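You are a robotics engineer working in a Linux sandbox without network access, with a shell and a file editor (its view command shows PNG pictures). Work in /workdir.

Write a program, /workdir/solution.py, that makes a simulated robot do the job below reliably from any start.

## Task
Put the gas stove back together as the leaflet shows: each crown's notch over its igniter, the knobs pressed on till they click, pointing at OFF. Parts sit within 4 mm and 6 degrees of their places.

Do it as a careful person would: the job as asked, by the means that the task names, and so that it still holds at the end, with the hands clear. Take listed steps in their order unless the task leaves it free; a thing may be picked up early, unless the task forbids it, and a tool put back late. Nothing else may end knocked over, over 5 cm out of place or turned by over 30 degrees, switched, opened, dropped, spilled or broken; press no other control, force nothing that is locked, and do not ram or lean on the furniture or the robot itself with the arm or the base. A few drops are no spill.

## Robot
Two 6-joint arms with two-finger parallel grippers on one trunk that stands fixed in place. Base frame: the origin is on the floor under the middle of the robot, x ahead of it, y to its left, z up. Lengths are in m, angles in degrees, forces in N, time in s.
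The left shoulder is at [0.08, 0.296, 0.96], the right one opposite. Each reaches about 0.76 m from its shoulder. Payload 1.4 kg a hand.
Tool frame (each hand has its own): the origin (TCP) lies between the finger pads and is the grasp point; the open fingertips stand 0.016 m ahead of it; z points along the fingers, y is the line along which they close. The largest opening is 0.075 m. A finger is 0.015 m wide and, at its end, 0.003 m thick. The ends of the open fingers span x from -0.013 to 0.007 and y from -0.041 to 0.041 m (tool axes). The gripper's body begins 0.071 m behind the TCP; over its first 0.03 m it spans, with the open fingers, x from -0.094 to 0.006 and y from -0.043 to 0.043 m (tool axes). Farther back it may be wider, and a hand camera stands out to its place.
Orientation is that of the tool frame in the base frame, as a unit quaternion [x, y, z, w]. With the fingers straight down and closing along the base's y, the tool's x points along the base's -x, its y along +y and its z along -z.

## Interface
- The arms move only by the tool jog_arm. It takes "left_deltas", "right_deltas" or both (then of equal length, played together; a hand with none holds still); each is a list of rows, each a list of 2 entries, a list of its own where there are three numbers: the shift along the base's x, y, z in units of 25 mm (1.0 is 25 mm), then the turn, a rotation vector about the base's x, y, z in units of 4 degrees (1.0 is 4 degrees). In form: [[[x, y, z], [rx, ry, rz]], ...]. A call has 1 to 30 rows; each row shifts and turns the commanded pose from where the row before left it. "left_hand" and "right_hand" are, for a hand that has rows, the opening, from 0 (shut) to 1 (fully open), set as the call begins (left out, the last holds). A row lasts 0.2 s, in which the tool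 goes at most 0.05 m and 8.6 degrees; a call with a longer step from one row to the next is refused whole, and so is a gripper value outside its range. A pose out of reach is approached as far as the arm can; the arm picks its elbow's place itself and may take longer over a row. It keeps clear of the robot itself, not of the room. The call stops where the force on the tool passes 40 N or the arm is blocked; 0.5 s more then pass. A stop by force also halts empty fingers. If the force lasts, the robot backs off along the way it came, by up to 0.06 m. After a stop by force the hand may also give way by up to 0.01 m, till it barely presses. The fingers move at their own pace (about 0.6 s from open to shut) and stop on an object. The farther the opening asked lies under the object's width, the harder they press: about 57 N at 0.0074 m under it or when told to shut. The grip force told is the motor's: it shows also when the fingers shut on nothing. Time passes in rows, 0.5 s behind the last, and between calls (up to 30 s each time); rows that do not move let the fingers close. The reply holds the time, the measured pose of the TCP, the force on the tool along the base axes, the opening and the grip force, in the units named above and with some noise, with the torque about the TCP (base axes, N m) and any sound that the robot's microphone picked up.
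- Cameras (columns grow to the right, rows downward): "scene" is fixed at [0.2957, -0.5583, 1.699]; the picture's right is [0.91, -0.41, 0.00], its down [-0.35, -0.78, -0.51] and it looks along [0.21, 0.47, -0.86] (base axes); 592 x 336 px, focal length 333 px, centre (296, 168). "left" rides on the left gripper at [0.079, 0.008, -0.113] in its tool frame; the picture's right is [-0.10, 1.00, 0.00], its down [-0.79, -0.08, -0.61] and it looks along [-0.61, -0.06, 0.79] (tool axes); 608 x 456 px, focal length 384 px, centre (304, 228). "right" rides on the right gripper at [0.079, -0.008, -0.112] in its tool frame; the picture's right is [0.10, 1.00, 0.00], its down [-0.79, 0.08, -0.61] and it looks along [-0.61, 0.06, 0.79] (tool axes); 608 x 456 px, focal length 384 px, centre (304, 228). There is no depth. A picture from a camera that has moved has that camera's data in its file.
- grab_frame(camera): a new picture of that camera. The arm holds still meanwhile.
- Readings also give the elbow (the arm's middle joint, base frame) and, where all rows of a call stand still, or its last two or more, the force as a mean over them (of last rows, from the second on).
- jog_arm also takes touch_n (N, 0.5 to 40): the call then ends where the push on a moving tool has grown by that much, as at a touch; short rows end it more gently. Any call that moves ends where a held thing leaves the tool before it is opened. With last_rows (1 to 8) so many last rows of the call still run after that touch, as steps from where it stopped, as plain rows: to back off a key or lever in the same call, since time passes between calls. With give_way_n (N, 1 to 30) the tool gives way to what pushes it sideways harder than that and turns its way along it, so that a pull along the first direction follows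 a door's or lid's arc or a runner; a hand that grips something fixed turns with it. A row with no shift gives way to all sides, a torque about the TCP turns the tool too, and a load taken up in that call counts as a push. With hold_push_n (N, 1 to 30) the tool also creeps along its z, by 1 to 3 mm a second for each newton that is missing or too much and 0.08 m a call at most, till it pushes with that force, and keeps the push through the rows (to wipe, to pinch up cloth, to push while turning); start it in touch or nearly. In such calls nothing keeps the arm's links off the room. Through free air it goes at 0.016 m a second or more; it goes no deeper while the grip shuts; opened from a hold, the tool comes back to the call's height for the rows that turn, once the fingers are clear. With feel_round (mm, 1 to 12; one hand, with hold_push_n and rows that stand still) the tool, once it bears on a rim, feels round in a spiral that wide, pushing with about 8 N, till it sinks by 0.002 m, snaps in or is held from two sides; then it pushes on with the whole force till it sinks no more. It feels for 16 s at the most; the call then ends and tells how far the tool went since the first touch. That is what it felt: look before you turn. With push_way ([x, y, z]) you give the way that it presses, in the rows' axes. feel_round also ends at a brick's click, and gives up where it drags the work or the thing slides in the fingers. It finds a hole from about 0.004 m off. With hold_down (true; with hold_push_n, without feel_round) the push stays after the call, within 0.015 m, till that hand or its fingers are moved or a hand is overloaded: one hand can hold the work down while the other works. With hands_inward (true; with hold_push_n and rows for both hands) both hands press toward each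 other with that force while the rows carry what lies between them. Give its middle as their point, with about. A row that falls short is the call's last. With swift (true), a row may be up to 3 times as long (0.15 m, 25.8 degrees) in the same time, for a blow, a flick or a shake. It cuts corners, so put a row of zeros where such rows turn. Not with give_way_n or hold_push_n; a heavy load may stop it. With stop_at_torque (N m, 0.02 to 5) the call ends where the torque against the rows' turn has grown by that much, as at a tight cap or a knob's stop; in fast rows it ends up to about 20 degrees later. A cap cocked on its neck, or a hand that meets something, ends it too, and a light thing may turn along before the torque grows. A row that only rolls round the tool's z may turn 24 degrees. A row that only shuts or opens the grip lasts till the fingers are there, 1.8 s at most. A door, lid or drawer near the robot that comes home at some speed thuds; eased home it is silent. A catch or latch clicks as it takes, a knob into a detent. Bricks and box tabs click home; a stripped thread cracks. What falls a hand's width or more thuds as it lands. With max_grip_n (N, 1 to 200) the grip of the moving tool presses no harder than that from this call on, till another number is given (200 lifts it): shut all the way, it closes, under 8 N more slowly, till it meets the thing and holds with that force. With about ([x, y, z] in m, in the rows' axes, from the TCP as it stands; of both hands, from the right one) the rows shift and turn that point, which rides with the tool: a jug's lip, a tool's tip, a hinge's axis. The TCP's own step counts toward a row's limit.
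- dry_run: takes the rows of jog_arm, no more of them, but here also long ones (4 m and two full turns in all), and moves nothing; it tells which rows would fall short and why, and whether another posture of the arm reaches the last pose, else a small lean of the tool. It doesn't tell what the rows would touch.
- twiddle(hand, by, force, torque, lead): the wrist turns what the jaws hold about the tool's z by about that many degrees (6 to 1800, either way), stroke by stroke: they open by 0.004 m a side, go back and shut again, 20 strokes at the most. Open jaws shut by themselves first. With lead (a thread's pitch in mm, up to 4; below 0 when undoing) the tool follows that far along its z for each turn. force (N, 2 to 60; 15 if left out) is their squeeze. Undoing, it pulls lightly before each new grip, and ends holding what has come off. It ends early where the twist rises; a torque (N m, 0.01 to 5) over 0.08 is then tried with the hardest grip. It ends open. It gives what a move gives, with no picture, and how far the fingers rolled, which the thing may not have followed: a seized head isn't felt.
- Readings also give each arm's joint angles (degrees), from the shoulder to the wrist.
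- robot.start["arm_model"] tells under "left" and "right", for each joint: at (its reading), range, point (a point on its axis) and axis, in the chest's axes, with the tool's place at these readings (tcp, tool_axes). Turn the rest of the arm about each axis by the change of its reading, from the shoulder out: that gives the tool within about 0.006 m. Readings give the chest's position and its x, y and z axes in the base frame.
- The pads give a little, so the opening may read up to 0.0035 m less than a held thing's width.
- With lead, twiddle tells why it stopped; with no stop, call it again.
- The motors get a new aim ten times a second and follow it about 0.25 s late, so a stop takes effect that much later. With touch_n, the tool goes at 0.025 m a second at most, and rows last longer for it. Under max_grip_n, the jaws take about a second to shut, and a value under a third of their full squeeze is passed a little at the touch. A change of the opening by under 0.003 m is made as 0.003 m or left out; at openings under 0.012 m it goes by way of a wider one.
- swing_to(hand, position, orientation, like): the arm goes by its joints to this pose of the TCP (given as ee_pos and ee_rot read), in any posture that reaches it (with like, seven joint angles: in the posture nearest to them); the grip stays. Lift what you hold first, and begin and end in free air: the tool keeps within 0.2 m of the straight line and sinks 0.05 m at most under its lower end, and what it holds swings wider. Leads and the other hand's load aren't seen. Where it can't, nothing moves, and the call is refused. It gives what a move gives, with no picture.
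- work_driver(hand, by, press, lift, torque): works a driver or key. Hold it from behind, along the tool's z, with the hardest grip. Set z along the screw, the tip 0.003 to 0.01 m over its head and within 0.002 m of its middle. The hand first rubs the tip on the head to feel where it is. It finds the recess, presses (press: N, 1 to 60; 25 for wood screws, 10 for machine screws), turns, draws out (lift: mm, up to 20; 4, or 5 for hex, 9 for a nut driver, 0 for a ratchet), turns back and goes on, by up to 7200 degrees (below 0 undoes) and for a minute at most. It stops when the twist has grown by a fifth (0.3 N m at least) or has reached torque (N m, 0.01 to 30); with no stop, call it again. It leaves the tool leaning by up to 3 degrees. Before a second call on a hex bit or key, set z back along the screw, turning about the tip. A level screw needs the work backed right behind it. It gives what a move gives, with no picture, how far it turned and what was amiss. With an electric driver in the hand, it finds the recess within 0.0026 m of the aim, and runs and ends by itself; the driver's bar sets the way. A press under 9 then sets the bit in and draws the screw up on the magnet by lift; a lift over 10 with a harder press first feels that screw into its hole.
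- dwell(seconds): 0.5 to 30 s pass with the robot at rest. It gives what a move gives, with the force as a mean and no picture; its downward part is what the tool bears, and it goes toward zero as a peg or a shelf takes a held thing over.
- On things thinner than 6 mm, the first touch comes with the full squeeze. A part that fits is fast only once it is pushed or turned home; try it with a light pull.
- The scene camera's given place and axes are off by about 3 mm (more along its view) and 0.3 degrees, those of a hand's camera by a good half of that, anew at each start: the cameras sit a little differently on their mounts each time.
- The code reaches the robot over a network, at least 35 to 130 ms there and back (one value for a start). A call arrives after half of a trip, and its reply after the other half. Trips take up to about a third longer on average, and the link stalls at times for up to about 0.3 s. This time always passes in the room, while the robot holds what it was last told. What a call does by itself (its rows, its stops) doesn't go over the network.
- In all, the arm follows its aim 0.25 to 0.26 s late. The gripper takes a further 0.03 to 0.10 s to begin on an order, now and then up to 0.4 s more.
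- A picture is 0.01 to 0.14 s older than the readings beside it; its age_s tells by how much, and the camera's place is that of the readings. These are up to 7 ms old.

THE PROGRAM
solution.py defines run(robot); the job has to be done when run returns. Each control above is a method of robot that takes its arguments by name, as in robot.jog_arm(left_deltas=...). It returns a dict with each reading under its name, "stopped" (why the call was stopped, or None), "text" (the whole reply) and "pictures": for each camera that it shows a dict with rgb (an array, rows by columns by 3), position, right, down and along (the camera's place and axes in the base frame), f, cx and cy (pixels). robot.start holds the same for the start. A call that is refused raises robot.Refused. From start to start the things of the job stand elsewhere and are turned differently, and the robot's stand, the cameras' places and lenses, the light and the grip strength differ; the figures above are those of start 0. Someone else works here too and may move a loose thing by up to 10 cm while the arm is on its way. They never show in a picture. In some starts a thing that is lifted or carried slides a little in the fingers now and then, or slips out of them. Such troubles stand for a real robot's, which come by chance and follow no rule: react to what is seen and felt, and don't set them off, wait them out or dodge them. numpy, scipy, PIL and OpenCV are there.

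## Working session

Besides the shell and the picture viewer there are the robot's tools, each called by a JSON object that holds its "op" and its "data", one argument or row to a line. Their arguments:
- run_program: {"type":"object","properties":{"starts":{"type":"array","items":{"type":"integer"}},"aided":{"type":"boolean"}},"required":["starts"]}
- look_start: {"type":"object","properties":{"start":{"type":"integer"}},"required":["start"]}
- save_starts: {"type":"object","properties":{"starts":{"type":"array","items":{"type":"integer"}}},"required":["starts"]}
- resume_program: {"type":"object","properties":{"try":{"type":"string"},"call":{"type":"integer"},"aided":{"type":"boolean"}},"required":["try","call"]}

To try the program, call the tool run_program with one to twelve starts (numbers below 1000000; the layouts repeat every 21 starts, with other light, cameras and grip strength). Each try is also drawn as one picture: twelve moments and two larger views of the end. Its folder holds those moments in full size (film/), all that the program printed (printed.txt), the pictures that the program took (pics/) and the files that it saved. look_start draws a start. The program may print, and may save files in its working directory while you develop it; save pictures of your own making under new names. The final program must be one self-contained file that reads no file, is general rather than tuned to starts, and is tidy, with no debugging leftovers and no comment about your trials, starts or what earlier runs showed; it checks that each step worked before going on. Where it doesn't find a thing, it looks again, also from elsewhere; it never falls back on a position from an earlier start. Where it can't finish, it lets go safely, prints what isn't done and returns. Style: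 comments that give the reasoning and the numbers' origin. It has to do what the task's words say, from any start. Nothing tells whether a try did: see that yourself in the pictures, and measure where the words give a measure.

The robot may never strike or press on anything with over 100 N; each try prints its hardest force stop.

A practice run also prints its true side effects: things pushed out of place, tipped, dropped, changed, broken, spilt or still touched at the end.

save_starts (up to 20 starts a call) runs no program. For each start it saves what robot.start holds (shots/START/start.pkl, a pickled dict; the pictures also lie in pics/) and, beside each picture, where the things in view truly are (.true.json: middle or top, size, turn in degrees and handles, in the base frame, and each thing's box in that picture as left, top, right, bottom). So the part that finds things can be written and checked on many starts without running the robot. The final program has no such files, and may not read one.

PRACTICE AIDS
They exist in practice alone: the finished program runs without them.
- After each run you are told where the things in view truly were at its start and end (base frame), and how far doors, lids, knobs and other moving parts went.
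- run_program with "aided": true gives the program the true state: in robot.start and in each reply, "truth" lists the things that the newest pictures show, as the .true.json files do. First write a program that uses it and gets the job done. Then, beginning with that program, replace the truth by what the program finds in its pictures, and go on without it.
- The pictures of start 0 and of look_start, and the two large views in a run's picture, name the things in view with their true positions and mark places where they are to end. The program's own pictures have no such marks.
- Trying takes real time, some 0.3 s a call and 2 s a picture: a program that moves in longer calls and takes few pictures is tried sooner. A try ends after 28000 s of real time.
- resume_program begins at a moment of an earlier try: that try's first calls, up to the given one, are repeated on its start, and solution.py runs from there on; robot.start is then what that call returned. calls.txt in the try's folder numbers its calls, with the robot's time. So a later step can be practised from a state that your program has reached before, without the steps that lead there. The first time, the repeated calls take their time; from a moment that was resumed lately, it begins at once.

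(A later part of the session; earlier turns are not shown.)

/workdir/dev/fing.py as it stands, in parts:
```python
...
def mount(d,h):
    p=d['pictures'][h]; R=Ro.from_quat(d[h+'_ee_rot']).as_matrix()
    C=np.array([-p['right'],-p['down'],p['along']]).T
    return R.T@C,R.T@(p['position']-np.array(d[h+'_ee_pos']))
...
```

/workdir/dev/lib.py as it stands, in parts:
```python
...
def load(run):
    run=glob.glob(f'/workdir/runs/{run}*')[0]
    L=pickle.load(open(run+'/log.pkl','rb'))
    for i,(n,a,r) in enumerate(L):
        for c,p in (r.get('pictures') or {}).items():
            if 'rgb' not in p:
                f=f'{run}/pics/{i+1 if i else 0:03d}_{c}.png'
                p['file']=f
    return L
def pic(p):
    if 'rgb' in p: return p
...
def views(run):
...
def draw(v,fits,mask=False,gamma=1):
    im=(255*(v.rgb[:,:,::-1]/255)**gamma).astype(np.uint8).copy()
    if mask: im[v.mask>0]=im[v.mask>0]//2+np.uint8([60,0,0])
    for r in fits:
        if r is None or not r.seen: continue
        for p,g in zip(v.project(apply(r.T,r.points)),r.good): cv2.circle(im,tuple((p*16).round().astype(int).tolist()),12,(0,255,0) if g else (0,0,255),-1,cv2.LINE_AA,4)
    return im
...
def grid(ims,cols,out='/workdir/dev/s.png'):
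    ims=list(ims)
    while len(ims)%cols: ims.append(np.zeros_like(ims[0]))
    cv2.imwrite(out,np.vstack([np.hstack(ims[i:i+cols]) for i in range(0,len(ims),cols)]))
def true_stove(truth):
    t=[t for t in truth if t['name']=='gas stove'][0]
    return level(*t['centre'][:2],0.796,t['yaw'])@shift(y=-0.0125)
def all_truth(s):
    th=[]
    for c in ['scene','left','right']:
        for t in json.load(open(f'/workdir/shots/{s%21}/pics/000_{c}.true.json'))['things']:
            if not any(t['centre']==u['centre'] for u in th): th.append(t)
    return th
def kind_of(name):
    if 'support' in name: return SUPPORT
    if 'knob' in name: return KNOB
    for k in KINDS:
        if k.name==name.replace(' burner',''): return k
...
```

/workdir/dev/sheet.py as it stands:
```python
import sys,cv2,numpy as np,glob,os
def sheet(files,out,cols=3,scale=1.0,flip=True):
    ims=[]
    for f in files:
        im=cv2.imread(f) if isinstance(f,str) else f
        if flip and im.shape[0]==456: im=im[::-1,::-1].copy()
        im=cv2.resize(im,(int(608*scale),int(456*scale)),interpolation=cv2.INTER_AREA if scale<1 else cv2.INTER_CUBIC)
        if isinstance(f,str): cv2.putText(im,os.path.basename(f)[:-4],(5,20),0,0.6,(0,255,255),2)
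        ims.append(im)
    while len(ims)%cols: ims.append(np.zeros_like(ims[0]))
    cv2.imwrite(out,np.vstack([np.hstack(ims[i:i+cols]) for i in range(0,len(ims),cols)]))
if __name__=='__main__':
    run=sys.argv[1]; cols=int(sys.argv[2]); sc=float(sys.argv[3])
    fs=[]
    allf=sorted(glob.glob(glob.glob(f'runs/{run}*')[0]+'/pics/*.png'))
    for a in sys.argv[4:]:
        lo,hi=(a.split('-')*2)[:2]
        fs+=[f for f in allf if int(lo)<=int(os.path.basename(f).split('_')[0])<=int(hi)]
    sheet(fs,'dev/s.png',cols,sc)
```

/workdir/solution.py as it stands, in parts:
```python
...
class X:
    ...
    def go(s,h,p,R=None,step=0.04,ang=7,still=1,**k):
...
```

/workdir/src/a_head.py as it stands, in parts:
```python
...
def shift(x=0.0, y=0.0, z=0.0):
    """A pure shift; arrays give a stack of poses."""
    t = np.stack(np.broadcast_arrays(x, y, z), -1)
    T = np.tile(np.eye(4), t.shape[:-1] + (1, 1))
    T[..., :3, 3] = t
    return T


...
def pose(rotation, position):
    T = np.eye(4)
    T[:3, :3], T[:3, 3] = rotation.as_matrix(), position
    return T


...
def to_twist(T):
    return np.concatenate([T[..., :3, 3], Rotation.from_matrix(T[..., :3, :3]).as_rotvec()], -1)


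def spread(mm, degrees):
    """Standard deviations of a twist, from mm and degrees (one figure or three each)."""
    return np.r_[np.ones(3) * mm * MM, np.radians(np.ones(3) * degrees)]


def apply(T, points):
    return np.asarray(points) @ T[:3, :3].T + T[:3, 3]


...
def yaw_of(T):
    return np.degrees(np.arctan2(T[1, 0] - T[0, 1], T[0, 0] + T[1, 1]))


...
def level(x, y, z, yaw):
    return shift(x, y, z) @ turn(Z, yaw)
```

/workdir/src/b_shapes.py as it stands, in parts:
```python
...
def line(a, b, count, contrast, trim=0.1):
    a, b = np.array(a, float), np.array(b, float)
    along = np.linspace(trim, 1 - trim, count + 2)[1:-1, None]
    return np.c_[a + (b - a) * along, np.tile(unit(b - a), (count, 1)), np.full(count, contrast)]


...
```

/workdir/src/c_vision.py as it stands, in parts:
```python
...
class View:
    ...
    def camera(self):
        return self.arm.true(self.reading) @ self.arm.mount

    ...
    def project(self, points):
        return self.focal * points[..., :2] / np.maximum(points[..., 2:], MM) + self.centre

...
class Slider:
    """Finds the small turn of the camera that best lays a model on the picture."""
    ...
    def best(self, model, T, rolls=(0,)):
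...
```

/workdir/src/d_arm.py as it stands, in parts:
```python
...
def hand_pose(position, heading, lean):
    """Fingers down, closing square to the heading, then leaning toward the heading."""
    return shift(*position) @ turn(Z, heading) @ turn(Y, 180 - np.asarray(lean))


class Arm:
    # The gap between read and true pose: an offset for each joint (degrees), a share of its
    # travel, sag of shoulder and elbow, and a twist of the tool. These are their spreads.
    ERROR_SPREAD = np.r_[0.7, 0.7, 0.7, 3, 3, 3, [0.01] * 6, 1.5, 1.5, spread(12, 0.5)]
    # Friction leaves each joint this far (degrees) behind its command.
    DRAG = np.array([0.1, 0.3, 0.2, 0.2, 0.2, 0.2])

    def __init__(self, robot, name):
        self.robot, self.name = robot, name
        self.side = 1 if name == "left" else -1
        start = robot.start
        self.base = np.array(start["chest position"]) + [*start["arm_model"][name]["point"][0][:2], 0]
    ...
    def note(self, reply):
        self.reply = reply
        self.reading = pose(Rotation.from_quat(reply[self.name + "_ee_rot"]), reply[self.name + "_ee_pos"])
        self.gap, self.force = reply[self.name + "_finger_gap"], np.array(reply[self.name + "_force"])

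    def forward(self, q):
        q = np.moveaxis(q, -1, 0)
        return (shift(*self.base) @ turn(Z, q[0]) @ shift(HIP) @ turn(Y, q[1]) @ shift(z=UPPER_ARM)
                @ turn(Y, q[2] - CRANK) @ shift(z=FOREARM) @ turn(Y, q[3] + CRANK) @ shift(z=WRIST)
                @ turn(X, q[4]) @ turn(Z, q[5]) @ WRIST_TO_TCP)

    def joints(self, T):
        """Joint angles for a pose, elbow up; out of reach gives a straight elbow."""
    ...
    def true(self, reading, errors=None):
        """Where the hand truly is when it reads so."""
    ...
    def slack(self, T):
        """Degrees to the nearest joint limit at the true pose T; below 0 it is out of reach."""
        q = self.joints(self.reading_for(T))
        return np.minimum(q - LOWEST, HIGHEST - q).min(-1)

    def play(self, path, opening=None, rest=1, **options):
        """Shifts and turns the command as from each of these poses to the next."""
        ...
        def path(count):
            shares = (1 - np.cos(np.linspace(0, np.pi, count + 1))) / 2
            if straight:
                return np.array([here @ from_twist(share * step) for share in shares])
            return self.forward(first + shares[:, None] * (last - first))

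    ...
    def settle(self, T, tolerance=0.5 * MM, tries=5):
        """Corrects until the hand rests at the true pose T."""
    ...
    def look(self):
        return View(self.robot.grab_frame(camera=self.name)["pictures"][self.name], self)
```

```bash
cd /workdir/src
cat > e_world.py <<'E'
# ---------------------------------------------------------------- the stove as a calibration target

def adjoint(T):
    """Carries a twist from the axes of T into the axes that T is given in."""
    R = T[:3, :3]
    return np.block([[R, np.cross(T[:3, 3], R.T).T], [np.zeros((3, 3)), R]])


class Sighting:
    """The stove's pose in a hand's camera, and how much it says about the hand's pose."""

    def __init__(self, view, fit):
        self.arm, self.reading, self.T = view.arm, view.reading, fit.T
        carry = adjoint(self.arm.mount @ fit.T)
        # Beyond the picture's own doubt, the arm's model leaves about 0.6 mm and 0.15 degrees.
        doubt = carry @ inv(fit.info + np.diag(spread(50, 10) ** -2)) @ carry.T + np.diag(spread(0.6, 0.15) ** 2)
        self.whiten = inv(np.linalg.cholesky(doubt))


def calibrate(arms, sightings, stove):
    """Fits the arms' errors and the level stove's pose to all sightings; returns that pose."""
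    count = len(Arm.ERROR_SPREAD)
    groups = []
    for k, arm in enumerate(arms):
        own = [s for s in sightings if s.arm is arm]
        if own:
            groups.append((arm, slice(4 + k * count, 4 + (k + 1) * count), np.array([s.reading for s in own]),
                           inv(arm.mount @ np.array([s.T for s in own])), np.array([s.whiten for s in own])))

    def residuals(x):
        terms = [x[4:]]
        for arm, part, readings, hands, whiten in groups:
            miss = to_twist(inv(arm.true(readings, x[part] * Arm.ERROR_SPREAD)) @ level(*x[:4]) @ hands)
            miss = (whiten @ miss[..., None])[..., 0]
            # A sighting that is far out counts the less for it.
            terms.append((miss / (1 + (miss ** 2).sum(1, keepdims=True) / 25) ** 0.25).ravel())
        return np.concatenate(terms)

    guess = np.concatenate([stove[:3, 3], [yaw_of(stove)]] + [arm.errors / Arm.ERROR_SPREAD for arm in arms])
    x = least_squares(residuals, guess, x_scale="jac", ftol=1e-4, max_nfev=15).x
    for arm, part, *_ in groups:
        arm.errors = x[part] * Arm.ERROR_SPREAD
    return level(*x[:4])


E
cd /workdir
cat > dev/u2.py <<'E'
exec(open('/workdir/dev/lib.py').read())
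for s in (0,1,8):
    L,arms,V=views(f'007_start{s}'); S=true_stove(all_truth(s)); G=[]
    for v in V:
        T=inv(v.camera)@S; sc,T1=Slider(v,60).best(STOVE,T,(-6,-4,-2,0,2,4,6)); f=Fit(v,STOVE,T1,spread(20,5),(10,5,3,2))
        if f.share>0.6: G.append(Sighting(v,f)); G[-1].v=v
    AA=list(arms.values())
    for nm,sel in(('all',G),('1/6',G[::6])):
        for A in AA: A.errors*=0
        t0=time.time(); S1=calibrate(AA,sel,S)
        print(s,nm,len(sel),'t',round(time.time()-t0,2),'stove',((S1-S)[:3,3]*1000).round(1),round(yaw_of(S1)-yaw_of(S),2))
        for A in AA:
            r=np.array([to_twist(inv(A.true(g.reading))@S1@inv(A.mount@g.T)) for g in G if g.arm is A])/spread(1,1)
            print('   ',A.name,'mad',(np.median(np.abs(r),0)*1.48).round(2),'max',np.abs(r).max(0).round(1),(A.errors/np.r_[[1]*6,[.01]*6,1,1,spread(1,1)]).round(1) if nm=='all' else '')
    if s==0: print(np.ptp([A.joints(g.reading) for g in G if g.arm is A],axis=0))
E
python3 dev/u2.py
```

```text
0 all 76 t 0.33 stove [-6.6 -0.1  6.2] -0.23
    left mad [0.44 1.15 0.82 0.1  0.13 0.18] max [1.1 1.4 1.6 0.2 0.3 0.3] [-0.3 -0.  -0.2  2.3 -1.   0.6 -0.7  0.6  0.6 -0.  -0.3 -0.1  1.6  0.3  1.2 -3.3  0.4 -0.2 -0.1  0. ]
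    right mad [0.84 0.85 0.83 0.08 0.19 0.15] max [1.5 2.  2.  0.4 0.5 0.3] [ 0.2 -0.  -0.2  2.4 -0.  -2.4 -0.6 -0.1  0.2 -0.4  0.7 -0.   1.5  0.3  0.7  0.3  1.7  0.5  0.  -0.1]
0 1/6 13 t 0.25 stove [-7.7 -2.7 13.2] -0.41
    left mad [0.44 1.56 0.66 0.15 0.16 0.16] max [2.7 3.  2.3 0.2 0.7 0.6] 
    right mad [1.08 1.03 0.78 0.12 0.29 0.21] max [2.1 1.6 2.6 0.3 0.4 0.4] 
[ 43.1190961   56.50469275  85.3888874   65.96192113  58.86568869 138.41896909]
1 all 76 t 0.34 stove [ 0.7 -2.   5.4] 0.25
    left mad [0.44 0.66 0.83 0.12 0.12 0.1 ] max [1.3 1.6 3.  0.3 0.3 0.3] [ 0.5 -0.3  0.3 -0.1  1.5  1.1  0.1 -0.4 -0.3 -0.3  1.  -0.1  1.8  0.3 -1.4 -2.2  1.7 -0.1  0.3  0. ]
    right mad [0.75 0.74 0.48 0.12 0.11 0.14] max [1.  1.4 1.2 0.3 0.4 0.2] [ 0.3 -0.4 -0.   0.9  1.8  2.8 -0.  -0.1 -0.2 -0.5  0.  -0.1  0.8  0.4 -0.7 -1.6 -0.4  0.2  0.1  0.1]
1 1/6 13 t 0.3 stove [ 0.9 -1.5  4.9] 0.25
    left mad [0.55 1.19 0.82 0.12 0.07 0.09] max [3.5 3.  2.5 0.3 0.6 0.4] 
    right mad [0.68 0.72 0.4  0.13 0.13 0.13] max [1.2 1.7 1.4 0.3 0.3 0.3] 
8 all 75 t 0.42 stove [ -7.2 -18.4   8.7] -1.64
    left mad [0.61 0.86 0.98 0.1  0.14 0.1 ] max [1.9 1.6 2.8 0.3 0.3 0.3] [-1.5 -0.3 -0.3  0.2  0.3 -0.5 -0.   1.8  0.2 -0.6  0.1 -0.1 -1.   0.5 -1.4 -1.7 -1.8 -0.  -0.5 -0. ]
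    right mad [0.98 1.22 1.16 0.16 0.2  0.16] max [24.1  5.2  9.4  1.7  3.6  0.9] [-1.5  0.2 -0.6  5.5  1.   0.5 -0.5  1.2 -0.  -0.5 -0.2 -0.3 -1.3 -1.9 -2.8 -0.6  0.7  0.4  0.1  0. ]
8 1/6 13 t 0.36 stove [ -5.4 -17.2   6.4] -1.52
    left mad [0.79 0.92 0.66 0.12 0.13 0.11] max [2.4 1.5 2.5 0.2 0.3 0.3] 
    right mad [1.65 1.36 2.01 0.19 0.35 0.29] max [25.3  3.5  7.6  1.3  3.3  0.8] 
```

```bash
cd /workdir
sed -i 's/spread(12, 0.5)\]/spread(2.5, 0.3)]/' src/d_arm.py
cat > dev/u3.py <<'E'
exec(open('/workdir/dev/lib.py').read())
for s in (0,1,8):
    L,arms,V=views(f'007_start{s}'); S=true_stove(all_truth(s)); G=[]
    for v in V:
        T=inv(v.camera)@S; sc,T1=Slider(v,60).best(STOVE,T,(-6,-4,-2,0,2,4,6)); f=Fit(v,STOVE,T1,spread(20,5),(10,5,3,2))
        if f.share>0.6: G.append(Sighting(v,f)); G[-1].v=v
    AA=list(arms.values()); S1=calibrate(AA,G,S)
    for A in AA:
        prev=None; dr=np.zeros(6); D={}
        for i,(n,a,r) in enumerate(L):
            if 'left_ee_pos' in r:
                A.note(r); q=A.joints(A.reading)
                if prev is not None: dr=np.where(np.abs(q-prev)>0.3,np.sign(q-prev),dr)
                prev=q
            D[i]=dr
        g=[g for g in G if g.arm is A]
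        r=np.array([to_twist(inv(A.true(x.reading))@S1@inv(A.mount@x.T)) for x in g])
        ok=norm(r[:,:3],axis=1)<0.005
        J=[]
        for x in g:
            q=A.joints(x.reading); T=A.forward(q); J.append(np.array([to_twist(inv(T)@A.forward(q+0.01*e))/0.01 for e in np.eye(6)]).T)
        J=np.array(J)[ok]; r=r[ok]; dd=np.array([D[x.v.i] for x in g])[ok]; W=1/spread(0.5,0.12); Q=np.array([A.joints(x.reading) for x in g])[ok]
        def run(nm,F):
            M=np.concatenate([J*f[:,None,:] for f in F],2); M=(M*W[:,None]).reshape(-1,M.shape[2]); y=(r*W).ravel()
            x=np.linalg.solve(M.T@M+np.eye(M.shape[1])/0.5**2,M.T@y); e=(y-M@x).reshape(-1,6)/W/spread(1,1)
            print(s,A.name,nm,e.std(0).round(2),x[:6].round(2))
        print('   raw',(r/spread(1,1)).std(0).round(2))
        run('drift',[dd,np.ones_like(dd)])
        run('sinq',[np.sin(np.radians(Q)*3),np.cos(np.radians(Q)*3),np.ones_like(dd)])
E
python3 dev/u3.py
```

```text
   raw [0.46 0.84 0.67 0.1  0.13 0.16]
0 left drift [0.39 0.67 0.69 0.08 0.12 0.16] [-0.05 -0.03 -0.01  0.01 -0.06  0.04]
0 left sinq [0.46 0.79 0.64 0.09 0.13 0.15] [ 0.1   0.04 -0.02 -0.04 -0.07  0.07]
   raw [0.64 0.78 0.97 0.12 0.16 0.16]
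0 right drift [0.64 0.7  0.91 0.11 0.15 0.17] [-0.04  0.05  0.02 -0.   -0.02 -0.02]
0 right sinq [0.56 0.77 1.   0.11 0.16 0.13] [-0.09  0.06 -0.02 -0.01 -0.04  0.07]
   raw [0.55 0.71 0.93 0.1  0.12 0.11]
1 left drift [0.53 0.71 0.95 0.1  0.12 0.11] [-0.01 -0.02 -0.02 -0.01 -0.02 -0.02]
1 left sinq [0.55 0.68 0.86 0.1  0.11 0.09] [ 0.3   0.19  0.04 -0.01 -0.02 -0.06]
   raw [0.54 0.63 0.45 0.13 0.13 0.11]
1 right drift [0.52 0.58 0.46 0.12 0.13 0.11] [-0.04 -0.01 -0.01 -0.02 -0.04 -0.04]
1 right sinq [0.54 0.62 0.42 0.12 0.13 0.11] [ 0.02  0.03 -0.03  0.   -0.08  0.02]
   raw [0.73 0.78 0.99 0.11 0.12 0.11]
8 left drift [0.65 0.72 1.03 0.1  0.11 0.1 ] [-0.05  0.01  0.03  0.04 -0.05 -0.05]
8 left sinq [0.78 0.7  0.9  0.11 0.11 0.09] [ 0.21 -0.09 -0.01  0.04  0.01 -0.02]
   raw [1.03 1.05 1.4  0.15 0.18 0.16]
8 right drift [1.02 0.92 1.39 0.14 0.18 0.16] [-0.06 -0.02  0.01  0.   -0.04 -0.03]
8 right sinq [0.93 0.95 1.33 0.16 0.18 0.14] [ 0.09  0.07  0.18  0.12  0.02 -0.1 ]
```

```bash
cd /workdir
cat >> src/e_world.py <<'E'
def search_stove(view, yaws):
    """Tries the stove at many places in front of the robot; returns the best fit or None."""
    slider, back = Slider(view, 60), inv(view.camera)
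    tried = [slider.best(STOVE, back @ level(x, y, z, yaw), (-3, 3))
             for x in (0.5, 0.57, 0.64, 0.71) for y in (-0.2, -0.07, 0.06, 0.19) for z in (0.77, 0.82) for yaw in yaws]
    tried.sort(key=lambda entry: -entry[0])
    fits = [Fit(view, STOVE, T, spread(40, 8), (16, 12, 8, 5, 3, 2)) for _, T in tried[:12]]
    best = max(fits, key=lambda fit: fit.share ** 2 * fit.seen)
    return best if best.share > 0.6 and best.seen > 150 else None


def viewpoint(point, heading, lean, distance):
    """The hand's pose that shows the point from that far, in the clear below the fingertips."""
    return hand_pose(point, heading, lean) @ shift(distance * 0.407 - 0.079, 0, 0.1125 - distance * 0.914)


E
cat > dev/tail.py <<'E'


# ---- dev harness
import pickle as _pk, traceback as _tb
class _Log:
    def __init__(s,r): s._r=r; s.start=r.start; s.Refused=r.Refused; s.log=[('start',{},s._thin(r.start))]; s.notes=[]; s.truth=r.start.get('truth')
    def _thin(s,r):
        r=dict(r)
        if r.get('pictures'): r['pictures']={c:{k:v for k,v in p.items() if k!='rgb'} for c,p in r['pictures'].items()}
        return r
    def __getattr__(s,n):
        def f(**k):
            r=getattr(s._r,n)(**k); s.log.append((n,k,s._thin(r))); s.truth=r.get('truth',s.truth); return r
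        return f
_run=run
def run(robot):
    global LOG
    LOG=_Log(robot)
    try: _run(LOG)
    except Exception: print(_tb.format_exc())
    finally:
        _pk.dump(LOG.log,open('log.pkl','wb')); _pk.dump(LOG.notes,open('notes.pkl','wb'))
E
cat > dev/x1.py <<'E'
def run(robot):
    arms=[Arm(robot,'left'),Arm(robot,'right')]; Lf,Rt=arms; G=[]; S=None
    truth=[t for t in robot.start['truth']]
    def azi(A,p): return np.degrees(np.arctan2(p[1]-A.base[1],p[0]-A.base[0]))
    def park(A): A.go(hand_pose((0.28,A.side*0.42,0.98),A.side*20,0),straight=False)
    def see(A,wide=False):
        nonlocal S
        v=A.look(); T=inv(v.camera)@S
        if wide: T=Slider(v,60).best(STOVE,T,(-6,-3,0,3,6))[1]
        f=Fit(v,STOVE,T,spread(20,5) if wide else spread(4,1),(10,5,3,2))
        if f.share>0.6: G.append(Sighting(v,f)); S=calibrate(arms,G,S)
        return v,f
    park(Lf)
    Rt.go(hand_pose((0.40,-0.16,0.99),12,25),straight=False)
    v=Rt.look(); f=search_stove(v,(-104,-97,-90,-83,-76)); print('stove',f.share,f.seen)
    S=v.camera@f.T; S=level(*S[:3,3],yaw_of(S)); G.append(Sighting(v,f)); S=calibrate(arms,G,S)
    for A in (Rt,Lf):
        n=0
        for (x,y),rel,lean,d in (((0.05,-0.03),0,20,0.33),((0.1,-0.04),45,5,0.27),((0.1,-0.04),-45,10,0.27),((0,-0.02),0,42,0.24),((0.135,-0.05),0,15,0.2),((0.17,-0.07),95,0,0.25)):
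            P=apply(S,(-A.side*x,y,0)); T=viewpoint(P,azi(A,P)-A.side*rel,lean,d)
            if A.slack(T)<0: print('skip',rel,lean); continue
            A.go(T,straight=False); v,f=see(A,n<2); n+=1; print(A.name,len(robot.log)-1,round(f.share,2),f.seen,end='; ')
        park(A)
    print(S[:3,3],yaw_of(S)); robot.notes.append(('cal',S,[A.errors for A in arms]))
    import json
    parts=PARTS
    for name,p,yaw in parts:
        A=Lf if p[1]>0 else Rt; top=0.044 if 'support' in name else 0.018; P=np.array([p[0],p[1],0.74+top]); n=0
        for rel,lean,up in ((0,5,0.07),(20,40,0.08),(-80,10,0.08),(100,15,0.08),(-30,35,0.1)):
            hd=azi(A,P)+rel; Q=P+[0,0,up+0.02]
            if 'support' in name: Q=Q-0.035*np.array([np.cos(np.radians(hd)),np.sin(np.radians(hd)),0])
            T=hand_pose(Q,hd,lean)
            if A.slack(T)<2 or n>=3: continue
            if abs(p[1]+0.05)<0.33 and p[0]>0.45: T=shift(z=0.02)@T
            A.go(T,straight=False); A.look(); n+=1; robot.notes.append(('part',len(robot.log)-1,name,p,yaw))
        A.go(shift(z=0.05)@A.pose)
        if name==LASTLEFT and p[1]>0 and False: park(A)
        park(A) if (name,p,yaw) in SWITCH else None
    park(Lf); park(Rt)
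    if HANDS:
        Lf.go(hand_pose((0.45,0.1,0.9),0,40),straight=False); c=(Lf.pose@Lf.mount)[:3,3]
        for hd,lean,d in ((85,45,0.26),(50,50,0.26),(70,20,0.24)):
            T=viewpoint(c,hd,lean,d); print('hand',Rt.slack(T)); Rt.go(T,straight=False); Rt.look(); robot.notes.append(('hand',len(robot.log)-1,Lf.pose))
        park(Rt); park(Lf)
        for lean,(x,y,z) in ((25,(0.0675,-0.07,0)),(45,(0.0675,-0.06,0)),(0,(0.0,-0.17,-0.056))):
            P=apply(S,(x,y,z)); T=hand_pose(P+[0,0,0.07],azi(Rt,P),lean)
            if z<0: P=apply(S,(0.26,-0.06,z)) if False else np.array([0.43,-0.19,P[2]]); T=hand_pose(P+[0,0,0.1],azi(Rt,P),lean)
            Rt.go(T,straight=False,opening=0.01); see(Rt); T=hand_pose(P+[0,0,0.024],azi(Rt,P),lean); Rt.go(shift(z=0.01)@T); Rt.go(T); Rt.settle(T)
            robot.notes.append(('touch',len(robot.log)-1,lean,S,Rt.errors.copy()))
            for k in range(14):
                Rt.play([Rt.reading,shift(z=-0.002)@Rt.reading],rest=2)
                if k in(1,8,13): Rt.look()
            Rt.go(shift(z=0.12)@Rt.pose)
E
cat > dev/build.py <<'E'
import sys,glob
src=''.join(open(f).read() for f in sorted(glob.glob('/workdir/src/[a-y]_*.py')))
mode=sys.argv[1] if len(sys.argv)>1 else 'dev'
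if mode=='final': out=src.rstrip()+'\n'
else: out=src+''.join(open(f).read() for f in sys.argv[2:])+open('/workdir/dev/tail.py').read()
compile(out,'s','exec'); open('/workdir/solution.py','w').write(out); print(len(out.splitlines()),'lines')
E
python3 - <<'E'
exec(open('/workdir/dev/lib.py').read())
D={}
for s in (0,1,8):
    P=sorted([(t['name'],tuple(t['centre'][:2]),t['yaw']) for t in all_truth(s) if kind_of(t['name'])],key=lambda x:-x[1][1])
    D[round([t for t in all_truth(s) if t['name']=='gas stove'][0]['centre'][0],3)]=P; print(len(P))
open('/workdir/dev/x1d.py','w').write('ALL=%r\n'%D+'''
_r0=run
def run(robot):
    global PARTS,SWITCH,HANDS,LASTLEFT
    k=round([t for t in robot.start['truth'] if t['name']=='gas stove'][0]['centre'][0],3)
    PARTS=ALL[k]; SWITCH=[[p for p in PARTS if p[1][1]>0][-1]]; HANDS=k==0.606; LASTLEFT=''
    _r0(robot)
''')
print(D.keys())
E
python3 dev/build.py dev dev/x1.py dev/x1d.py
```

```text
12
12
12
dict_keys([0.606, 0.595, 0.656])
756 lines
```

```bash
cd /workdir; sed -i 's/np.array(\[0.43,-0.19,P\[2\]\])/np.array([0.41,-0.215,P[2]])/' dev/x1.py; python3 dev/build.py dev dev/x1.py dev/x1d.py
```

```text
756 lines
```

{"op": "run_program", "data": {
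  "starts": [0,1,8],
  "aided": true
}}

```text
start 0: the program ran to its end; ended at 349 s after 191 calls; force stops 0; side effects: none; picture: runs/008_start0/film.png
truly, at the start (base frame, m): gas stove middle [0.606, -0.025, 0.776], turned -89.0 degrees; large burner crown middle [0.409, -0.073, 0.751], turned 120.0 degrees; large burner cap middle [0.351, -0.289, 0.746], turned -155.0 degrees; square pan support middle [0.567, 0.274, 0.762], turned -107.0 degrees; small burner crown middle [0.497, -0.438, 0.751], turned -48.0 degrees; small burner cap middle [0.558, -0.338, 0.746], turned -106.0 degrees; square pan support middle [0.399, 0.328, 0.762], turned 168.0 degrees; medium burner crown middle [0.443, -0.288, 0.751], turned 15.0 degrees; medium burner cap middle [0.612, -0.417, 0.746], turned 108.0 degrees; square pan support middle [0.776, -0.377, 0.762], turned 156.0 degrees; control knob middle [0.388, 0.04, 0.751], turned -122.0 degrees; control knob middle [0.366, -0.175, 0.751], turned 142.0 degrees; control knob middle [0.526, 0.456, 0.751], turned -103.0 degrees
truly, at the end (base frame, m): gas stove middle [0.606, -0.025, 0.776], turned -89.0 degrees; large burner crown middle [0.409, -0.073, 0.751], turned 120.0 degrees; large burner cap middle [0.351, -0.289, 0.746], turned -155.0 degrees; square pan support middle [0.567, 0.274, 0.762], turned -107.0 degrees; small burner crown middle [0.497, -0.438, 0.751], turned -48.0 degrees; small burner cap middle [0.558, -0.338, 0.746], turned -106.0 degrees; square pan support middle [0.399, 0.328, 0.762], turned 168.0 degrees; medium burner crown middle [0.443, -0.288, 0.751], turned 15.0 degrees; medium burner cap middle [0.612, -0.417, 0.746], turned 108.0 degrees; square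 pan support middle [0.776, -0.377, 0.762], turned 156.0 degrees; control knob middle [0.388, 0.04, 0.751], turned -122.0 degrees; control knob middle [0.366, -0.175, 0.751], turned 142.0 degrees; control knob middle [0.526, 0.456, 0.751], turned -103.0 degrees
stove 0.9285714285714286 392
right 5 0.88 384; skip 45 5
skip -45 10
right 7 0.9 348; right 9 0.92 290; right 11 0.93 207; left 15 0.85 379; skip 45 5
skip -45 10
left 17 0.74 340; left 19 0.74 262; left 21 0.8 219; [ 0.58635275 -0.0261628   0.80365334] -89.14514346990535
hand 51.791454685284094
hand 52.58051310538697
hand 13.292562402480343

start 1: the program ran to its end; ended at 216 s after 101 calls; force stops 0; side effects: none; picture: runs/008_start1/film.png
truly, at the start (base frame, m): gas stove middle [0.595, -0.074, 0.776], turned -98.0 degrees; large burner crown middle [0.374, 0.008, 0.751], turned 139.0 degrees; large burner cap middle [0.392, -0.161, 0.746], turned -66.0 degrees; square pan support middle [0.614, 0.256, 0.762], turned 9.0 degrees; small burner crown middle [0.474, -0.513, 0.751], turned 88.0 degrees; small burner cap middle [0.493, -0.585, 0.746], turned -156.0 degrees; square pan support middle [0.458, 0.272, 0.762], turned -15.0 degrees; medium burner crown middle [0.501, -0.365, 0.751], turned -7.0 degrees; medium burner cap middle [0.374, -0.375, 0.746], turned 63.0 degrees; square pan support middle [0.721, -0.502, 0.762], turned -5.0 degrees; control knob middle [0.376, 0.107, 0.751], turned 69.0 degrees; control knob middle [0.389, -0.299, 0.751], turned -24.0 degrees; control knob middle [0.462, 0.421, 0.751], turned -111.0 degrees
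truly, at the end (base frame, m): gas stove middle [0.595, -0.074, 0.776], turned -98.0 degrees; large burner crown middle [0.374, 0.008, 0.751], turned 139.0 degrees; large burner cap middle [0.392, -0.161, 0.746], turned -66.0 degrees; square pan support middle [0.614, 0.256, 0.762], turned 9.0 degrees; small burner crown middle [0.474, -0.513, 0.751], turned 88.0 degrees; small burner cap middle [0.493, -0.585, 0.746], turned -156.0 degrees; square pan support middle [0.458, 0.272, 0.762], turned -15.0 degrees; medium burner crown middle [0.501, -0.365, 0.751], turned -7.0 degrees; medium burner cap middle [0.374, -0.375, 0.746], turned 63.0 degrees; square pan support middle [0.721, -0.502, 0.762], turned -5.0 degrees; control knob middle [0.376, 0.107, 0.751], turned 69.0 degrees; control knob middle [0.389, -0.299, 0.751], turned -24.0 degrees
stove 0.9048723897911833 431
right 5 0.91 383; right 7 0.93 373; right 9 0.9 305; right 11 0.89 345; right 13 0.89 278; right 15 0.94 219; left 18 0.74 389; skip 45 5
skip -45 10
left 20 0.69 352; left 22 0.71 271; skip 95 0
[ 0.58253776 -0.07280767  0.8041437 ] -97.48591467772832

start 8: the program ran to its end; ended at 203 s after 95 calls; force stops 0; side effects: none; picture: runs/008_start8/film.png
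truly, at the start (base frame, m): gas stove middle [0.656, -0.064, 0.776], turned -90.0 degrees; large burner crown middle [0.42, 0.053, 0.751], turned -119.0 degrees; large burner cap middle [0.459, -0.125, 0.746], turned -20.0 degrees; square pan support middle [0.676, 0.29, 0.762], turned 54.0 degrees; small burner crown middle [0.511, -0.525, 0.751], turned -108.0 degrees; small burner cap middle [0.454, -0.445, 0.746], turned 63.0 degrees; square pan support middle [0.497, 0.249, 0.762], turned 67.0 degrees; medium burner crown middle [0.506, -0.321, 0.751], turned -108.0 degrees; medium burner cap middle [0.451, -0.216, 0.746], turned -90.0 degrees; square pan support middle [0.65, -0.516, 0.762], turned -157.0 degrees; control knob middle [0.424, 0.138, 0.751], turned 94.0 degrees; control knob middle [0.431, -0.359, 0.751], turned 87.0 degrees; control knob middle [0.526, 0.367, 0.751], turned 3.0 degrees
truly, at the end (base frame, m): gas stove middle [0.656, -0.064, 0.776], turned -90.0 degrees; large burner crown middle [0.42, 0.053, 0.751], turned -119.0 degrees; large burner cap middle [0.459, -0.125, 0.746], turned -20.0 degrees; square pan support middle [0.676, 0.29, 0.762], turned 54.0 degrees; small burner crown middle [0.511, -0.525, 0.751], turned -108.0 degrees; small burner cap middle [0.454, -0.445, 0.746], turned 63.0 degrees; square pan support middle [0.497, 0.249, 0.762], turned 67.0 degrees; medium burner crown middle [0.506, -0.321, 0.751], turned -108.0 degrees; medium burner cap middle [0.451, -0.216, 0.746], turned -90.0 degrees; square pan support middle [0.65, -0.516, 0.762], turned -157.0 degrees; control knob middle [0.424, 0.138, 0.751], turned 94.0 degrees; control knob middle [0.431, -0.359, 0.751], turned 87.0 degrees; control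 knob middle [0.526, 0.367, 0.751], turned 3.0 degrees
stove 0.9333333333333333 345
right 5 0.94 386; skip 45 5
skip -45 10
right 7 0.87 347; right 9 0.89 272; skip 95 0
left 12 0.85 391; skip 45 5
skip -45 10
left 14 0.81 336; skip 0 15
skip 95 0
[ 0.63416855 -0.08307645  0.8021164 ] -91.59550637467602
```

```bash
cd /workdir; cat > dev/u4.py <<'E'
exec(open('/workdir/dev/lib.py').read())
L,arms,V=views('008_start0'); N=pickle.load(open('runs/008_start0/notes.pkl','rb')); VV={v.i:v for v in V}
_,S,E=N[0]
for A,e in zip(arms.values(),E): A.errors=e
ims=[]
for n in N:
    if n[0]=='hand':
        v=VV[n[1]]; im=draw(v,[],gamma=0.5); T=inv(v.camera)@n[2]@arms['left'].mount
        c=np.array([(x,y,z) for x in(-.021,.021) for y in(-.021,.021) for z in(-.023,0)]); uv=v.project(apply(T,c))
        for a in range(8):
            for b in range(a):
                if bin(a^b).count('1')==1: cv2.line(im,tuple(uv[a].astype(int).tolist()),tuple(uv[b].astype(int).tolist()),(0,255,0))
        T=inv(v.camera)@n[2]
        for sg in(1,-1): cv2.polylines(im,[v.project(apply(T,(FINGER+[0,0.0375,0])*[1,sg,1])).astype(np.int32)],True,(255,255,0))
        ims.append(im[::-1,::-1])
    if n[0]=='touch':
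        _,i,lean,S,e=n; A=arms['right']; A.errors=e; print('lean',lean)
        for k in range(i-6,i+19):
            nm,a,r=L[k]
            if nm=='jog_arm':
                A.note(r); P=inv(S)@A.pose; print('  ',k,(np.sum([x[0] for x in a['right_deltas']],0)*25).round(1),(P[:3,3]*1000).round(1),A.force,end='\n' if k%2 else ' | ')
            elif k in VV:
                v=VV[k]; f=Fit(v,STOVE,inv(v.camera)@S,spread(2,0.5)); print('  pic',k,round(f.share,2),f.seen,((inv(f.T)@inv(A.mount))[:3,3]*1000).round(1))
        print()
grid(ims,3)
E
python3 dev/u4.py
```

```text
[ WARN:0@0.851] global loadsave.cpp:275 findDecoder imread_('/workdir/runs/008_start0/pics/006_right.png'): can't open/read file: check file path/integrity
Traceback (most recent call last):
  File "/workdir/dev/u4.py", line 2, in <module>
    L,arms,V=views('008_start0'); N=pickle.load(open('runs/008_start0/notes.pkl','rb')); VV={v.i:v for v in V}
             ~~~~~^^^^^^^^^^^^^^
  File "<string>", line 28, in views
  File "<string>", line 20, in pic
TypeError: 'NoneType' object is not subscriptable
```

View /workdir/dev/s.png

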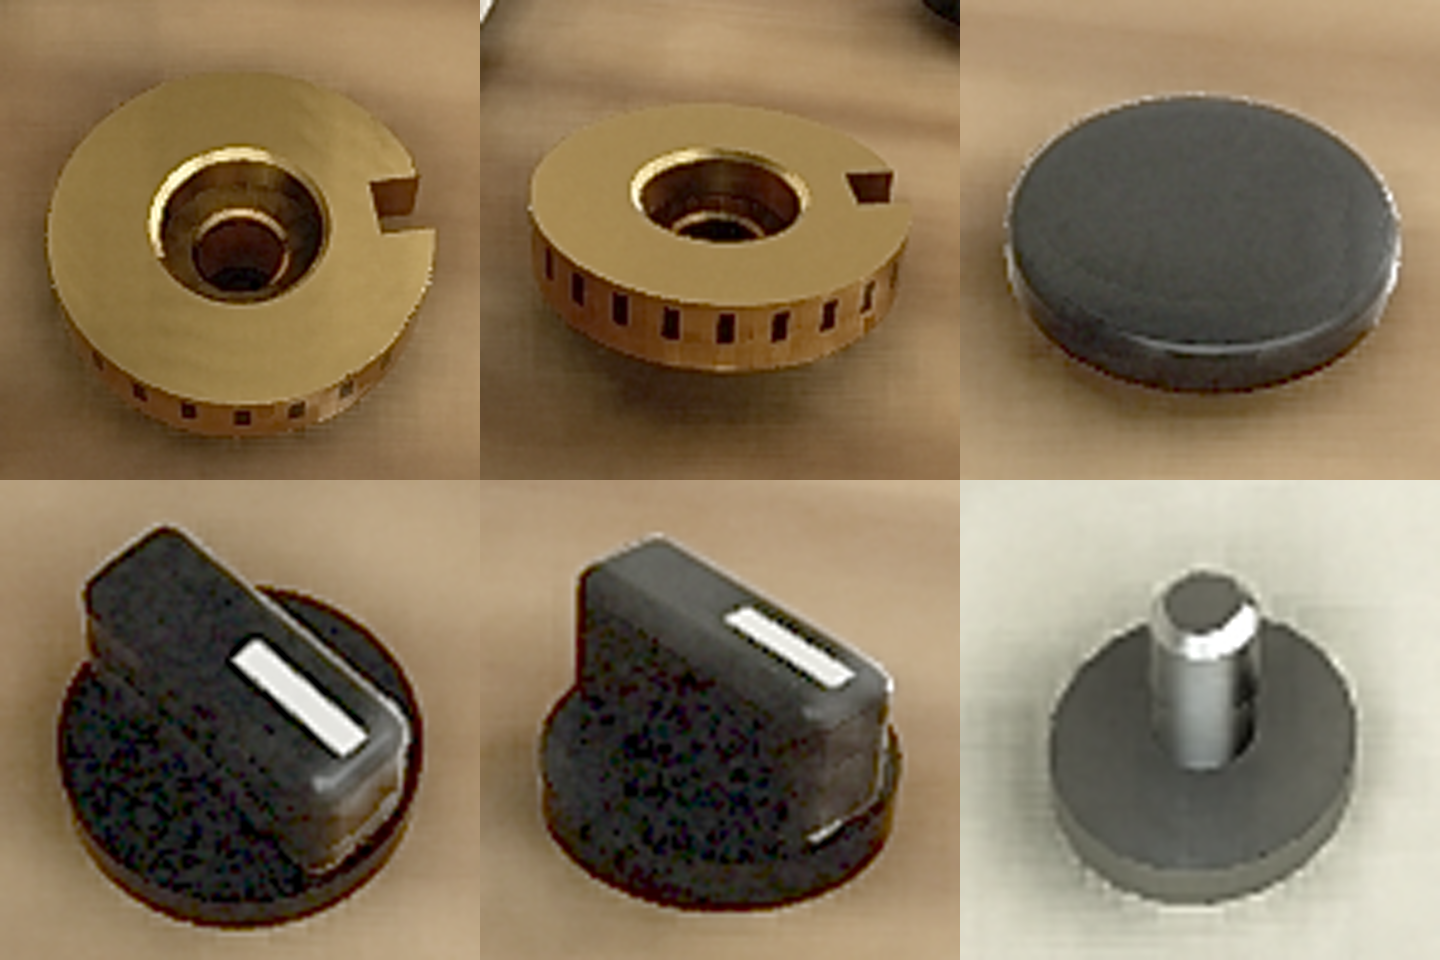

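```bash
cd /workdir; ls runs/008_start0/pics/*.png | xargs -n1 basename | tr '\n' ' '; python3 - <<'E'
import pickle
L=pickle.load(open('runs/008_start0/log.pkl','rb'))
print([i for i,l in enumerate(L) if l[0]=='grab_frame'])
print(L[3][2]['pictures']['right'].keys())
E
```

```text
000_left.png 000_right.png 000_scene.png 004_right.png 007_right.png 009_right.png 011_right.png 014_right.png 020_left.png 022_left.png 025_left.png 028_left.png 033_left.png 036_left.png 040_left.png 044_left.png 046_left.png 049_left.png 053_left.png 055_left.png 058_left.png 062_left.png 064_left.png 067_left.png 073_right.png 076_right.png 078_right.png 082_right.png 084_right.png 087_right.png 091_right.png 093_right.png 096_right.png 099_right.png 102_right.png 104_right.png 108_right.png 110_right.png 114_right.png 118_right.png 121_right.png 124_right.png 126_right.png 129_right.png 136_right.png 138_right.png 140_right.png 145_right.png 155_right.png 163_right.png 170_right.png 173_right.png 180_right.png 189_right.png 195_right.png 198_right.png 209_right.png 218_right.png 224_right.png [3, 5, 7, 9, 11, 15, 17, 19, 21, 25, 27, 30, 33, 35, 37, 40, 42, 44, 47, 49, 51, 56, 58, 60, 63, 65, 67, 70, 72, 74, 77, 79, 81, 84, 86, 89, 93, 95, 98, 100, 102, 108, 110, 112, 116, 125, 133, 139, 142, 149, 157, 163, 166, 176, 184, 190]
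dict_keys(['position', 'right', 'down', 'along', 'f', 'cx', 'cy', 'age_s'])
```

```bash
cd /workdir; python3 - <<'E'
s=open('dev/lib.py').read()
a=s.index("    for i,(n,a,r) in enumerate(L):\n        for c,p in"); b=s.index("    return L\n")
s=s[:a]+'''    files=sorted(glob.glob(run+'/pics/*.png'),key=lambda f:int(os.path.basename(f).split('_')[0])); it=iter([f for f in files if not os.path.basename(f).startswith('000_')])
    for i,(n,a,r) in enumerate(L):
        for c,p in (r.get('pictures') or {}).items():
            if 'rgb' not in p: p['file']=next(it,None) if i else f'{run}/pics/000_{c}.png'
'''+s[b:]
open('dev/lib.py','w').write(s)
E
python3 dev/u4.py
```

```text
lean 25
  pic 116 0.89 367 [ 69.  -70.4  71.4]
   117 [  0.4   1.8 -37.8] [ 65.4 -69.4  34.5] [-0.3 -1.5  0.9]
   118 [ -0.5  -1.8 -10.7] [ 65.  -70.2  24.7] [5.9 1.8 0.3] |    119 [ 1.7 -3.2  2.7] [ 68.6 -70.   22.1] [1.4 0.2 0.2]
   120 [-1.1  2.6 -0.7] [ 66.7 -70.1  24.3] [ 2.3  2.  -0.8] |    121 [ 1.2 -1.6  2.1] [ 68.2 -69.7  23.2] [1.4 0.4 0.9]
   122 [0.6 2.7 2.1] [ 67.4 -69.9  23.6] [-0.5 -1.2 -1.5] |    123 [ 0.  0. -2.] [ 67.5 -69.5  23.5] [ 2.   0.5 -0.4]
   124 [ 0.  0. -2.] [ 67.  -69.3  23.1] [-1.2 -0.4 -0.1] |   pic 125 0.86 285 [ 66.9 -69.6  22.5]
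   126 [ 0.  0. -2.] [ 66.1 -68.3  23.4] [0.7 1.2 0.4] |    127 [ 0.  0. -2.] [ 66.1 -67.4  23.4] [-0.3 -0.6  0.2]
   128 [ 0.  0. -2.] [ 66.2 -67.5  22. ] [ 0.  -0.1  0.5] |    129 [ 0.  0. -2.] [ 66.4 -68.   18.9] [-0.4 -0.7  0.8]
   130 [ 0.  0. -2.] [ 67.6 -69.5  15.6] [-1.6  0.2  0.7] |    131 [ 0.  0. -2.] [ 67.  -68.5  15.3] [-1.5 -0.4  0.9]
   132 [ 0.  0. -2.] [ 66.8 -68.6  15.2] [-0.6 -0.3  2.5] |   pic 133 0.85 278 [ 66.6 -68.9  14.8]
   134 [ 0.  0. -2.] [ 67.  -68.5  15.1] [-1.1  0.4  2.6] |    135 [ 0.  0. -2.] [ 67.1 -68.4  14.9] [-0.9  0.3  3.3]
   136 [ 0.  0. -2.] [ 66.4 -68.8  14.5] [-0.7 -1.1  4.8] |    137 [ 0.  0. -2.] [ 66.3 -68.8  14.4] [-1.3 -0.3  4.7]
   138 [ 0.  0. -2.] [ 66.7 -68.6  14.3] [-1.3  0.   6.5] |   pic 139 0.85 279 [ 66.6 -68.9  14.8]
   140 [  0.1   0.  119.8] [ 67.  -70.1 116.9] [-2.2  0.5 -0.6] | 
lean 45
   140 [  0.1   0.  119.8] [ 66.7 -70.2 116.9] [-2.2  0.5 -0.6] |    141 [  9.2  -0.9 -43.4] [ 65.6 -58.6  70.8] [2.4 1.5 0.2]
  pic 142 0.94 361 [ 64.1 -59.1  70.7]
   143 [ -1.2  -2.2 -36.6] [ 67.9 -58.5  39. ] [1.  0.7 1.2]
   144 [ -1.3   0.2 -15. ] [ 68.8 -60.6  23.3] [-0.4 -0.6  1.3] |    145 [0.9 2.6 1.8] [ 67.5 -61.2  21.9] [-0.5 -1.1  0.3]
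   146 [ 2.7 -1.   5.9] [ 67.7 -59.7  24.4] [ 0.   0.1 -0.5] |    147 [ 0.  0. -2.] [ 67.3 -59.9  24.3] [0.8 0.6 0. ]
   148 [ 0.  0. -2.] [ 67.4 -58.7  24.6] [-0.9  0.6 -1. ] |   pic 149 0.86 309 [ 66.6 -59.6  25. ]
   150 [ 0.  0. -2.] [ 67.2 -57.9  24.6] [0.4 0.8 1. ] |    151 [ 0.  0. -2.] [ 66.5 -57.9  23.4] [-0.4 -0.1  1.3]
   152 [ 0.  0. -2.] [ 66.8 -57.1  21.4] [-0.6 -0.4  0.2] |    153 [ 0.  0. -2.] [ 66.9 -56.9  19.5] [0.3 0.3 0.3]
   154 [ 0.  0. -2.] [ 66.8 -56.4  17.7] [-0.1 -0.3  1.3] |    155 [ 0.  0. -2.] [ 66.8 -56.3  15.5] [0.  0.4 0.5]
   156 [ 0.  0. -2.] [ 66.5 -56.2  14.2] [ 0.7 -0.2  1. ] |   pic 157 0.81 295 [ 66.1 -56.7  14.7]
   158 [ 0.  0. -2.] [ 66.2 -55.7  13. ] [-0.7  0.1  2.4] |    159 [ 0.  0. -2.] [ 65.5 -55.1  13. ] [-0.7  0.   0.8]
   160 [ 0.  0. -2.] [ 65.1 -53.4  12.9] [-0.4 -0.7  0.7] |    161 [ 0.  0. -2.] [ 64.4 -51.3  12.6] [-0.2 -0.3  2.3]
   162 [ 0.  0. -2.] [ 63.8 -49.9  12.5] [-0.6  0.1  2. ] |   pic 163 0.77 282 [ 63.7 -49.9  13.5]
   164 [  0.2   0.1 119.6] [ 66.3 -58.5 117.7] [ 0.1 -0.6 -0.2] | 
lean 0
   167 [ -0.4   0.2 -70.8] [ 185.7 -175.9  -22. ] [ 0.7 -0.1  0.6]
   168 [-3.3  0.2 -9.7] [ 185.8 -180.   -31.3] [-0.5  0.   1. ] |    169 [1.9 1.6 2.2] [ 184.3 -178.8  -31.4] [ 1.1 -0.3 -0.2]
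   170 [-0.1 -2.1 -0.3] [ 186.1 -180.8  -32.7] [ 0.9 -0.1 -0.8] |    171 [3.2 2.  1.9] [ 186.  -177.2  -30.7] [-1.3 -0.5 -1.4]
   172 [-3.9  0.1 -1.9] [ 185.7 -180.2  -32.2] [ 2.7  1.4 -1.3] |    173 [2.9 0.8 1.4] [ 185.2 -179.2  -31.4] [-0.6  0.4  0.2]
   174 [ 0.  0. -2.] [ 185.1 -178.6  -31.8] [ 0.5  0.  -1. ] |    175 [ 0.  0. -2.] [ 185.1 -177.5  -32.2] [-0.7 -0.4  0.6]
  pic 176 1.0 9 [ 184.6 -177.1  -31.5]
   177 [ 0.  0. -2.] [ 184.8 -177.3  -33.6] [-0.7  0.3  0.2]
   178 [ 0.  0. -2.] [ 184.5 -176.5  -36.4] [-4.6 -0.5  1.4] |    179 [ 0.  0. -2.] [ 184.2 -176.3  -37.8] [ 0.5  0.3 -0.2]
   180 [ 0.  0. -2.] [ 183.6 -176.1  -39.6] [ 0.  -0.2  0.3] |    181 [ 0.  0. -2.] [ 183.9 -176.4  -41.1] [0.6 0.2 0.8]
   182 [ 0.  0. -2.] [ 184.2 -176.2  -43.2] [ 0.7 -0.2  0. ] |    183 [ 0.  0. -2.] [ 184.  -177.1  -45.5] [-1.2 -0.1 -0.2]
  pic 184 1.0 9 [ 183.4 -176.7  -44.3]
   185 [ 0.  0. -2.] [ 183.8 -177.1  -45.7] [-3.1 -0.8  2.7]
   186 [ 0.  0. -2.] [ 184.2 -176.9  -45.8] [-2.2 -1.4  3.8] |    187 [ 0.  0. -2.] [ 184.2 -176.9  -46. ] [-3.1 -1.   4.9]
   188 [ 0.  0. -2.] [ 184.  -177.1  -46.1] [-2.  -0.7  5. ] |    189 [ 0.  0. -2.] [ 184.  -177.1  -46.2] [-1.4 -0.6  5.9]
  pic 190 1.0 9 [ 183.2 -176.2  -44.9]
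   191 [  0.1   0.  120.2] [ 184.8 -178.6   60.4] [-0.6 -0.3 -0.2]
```

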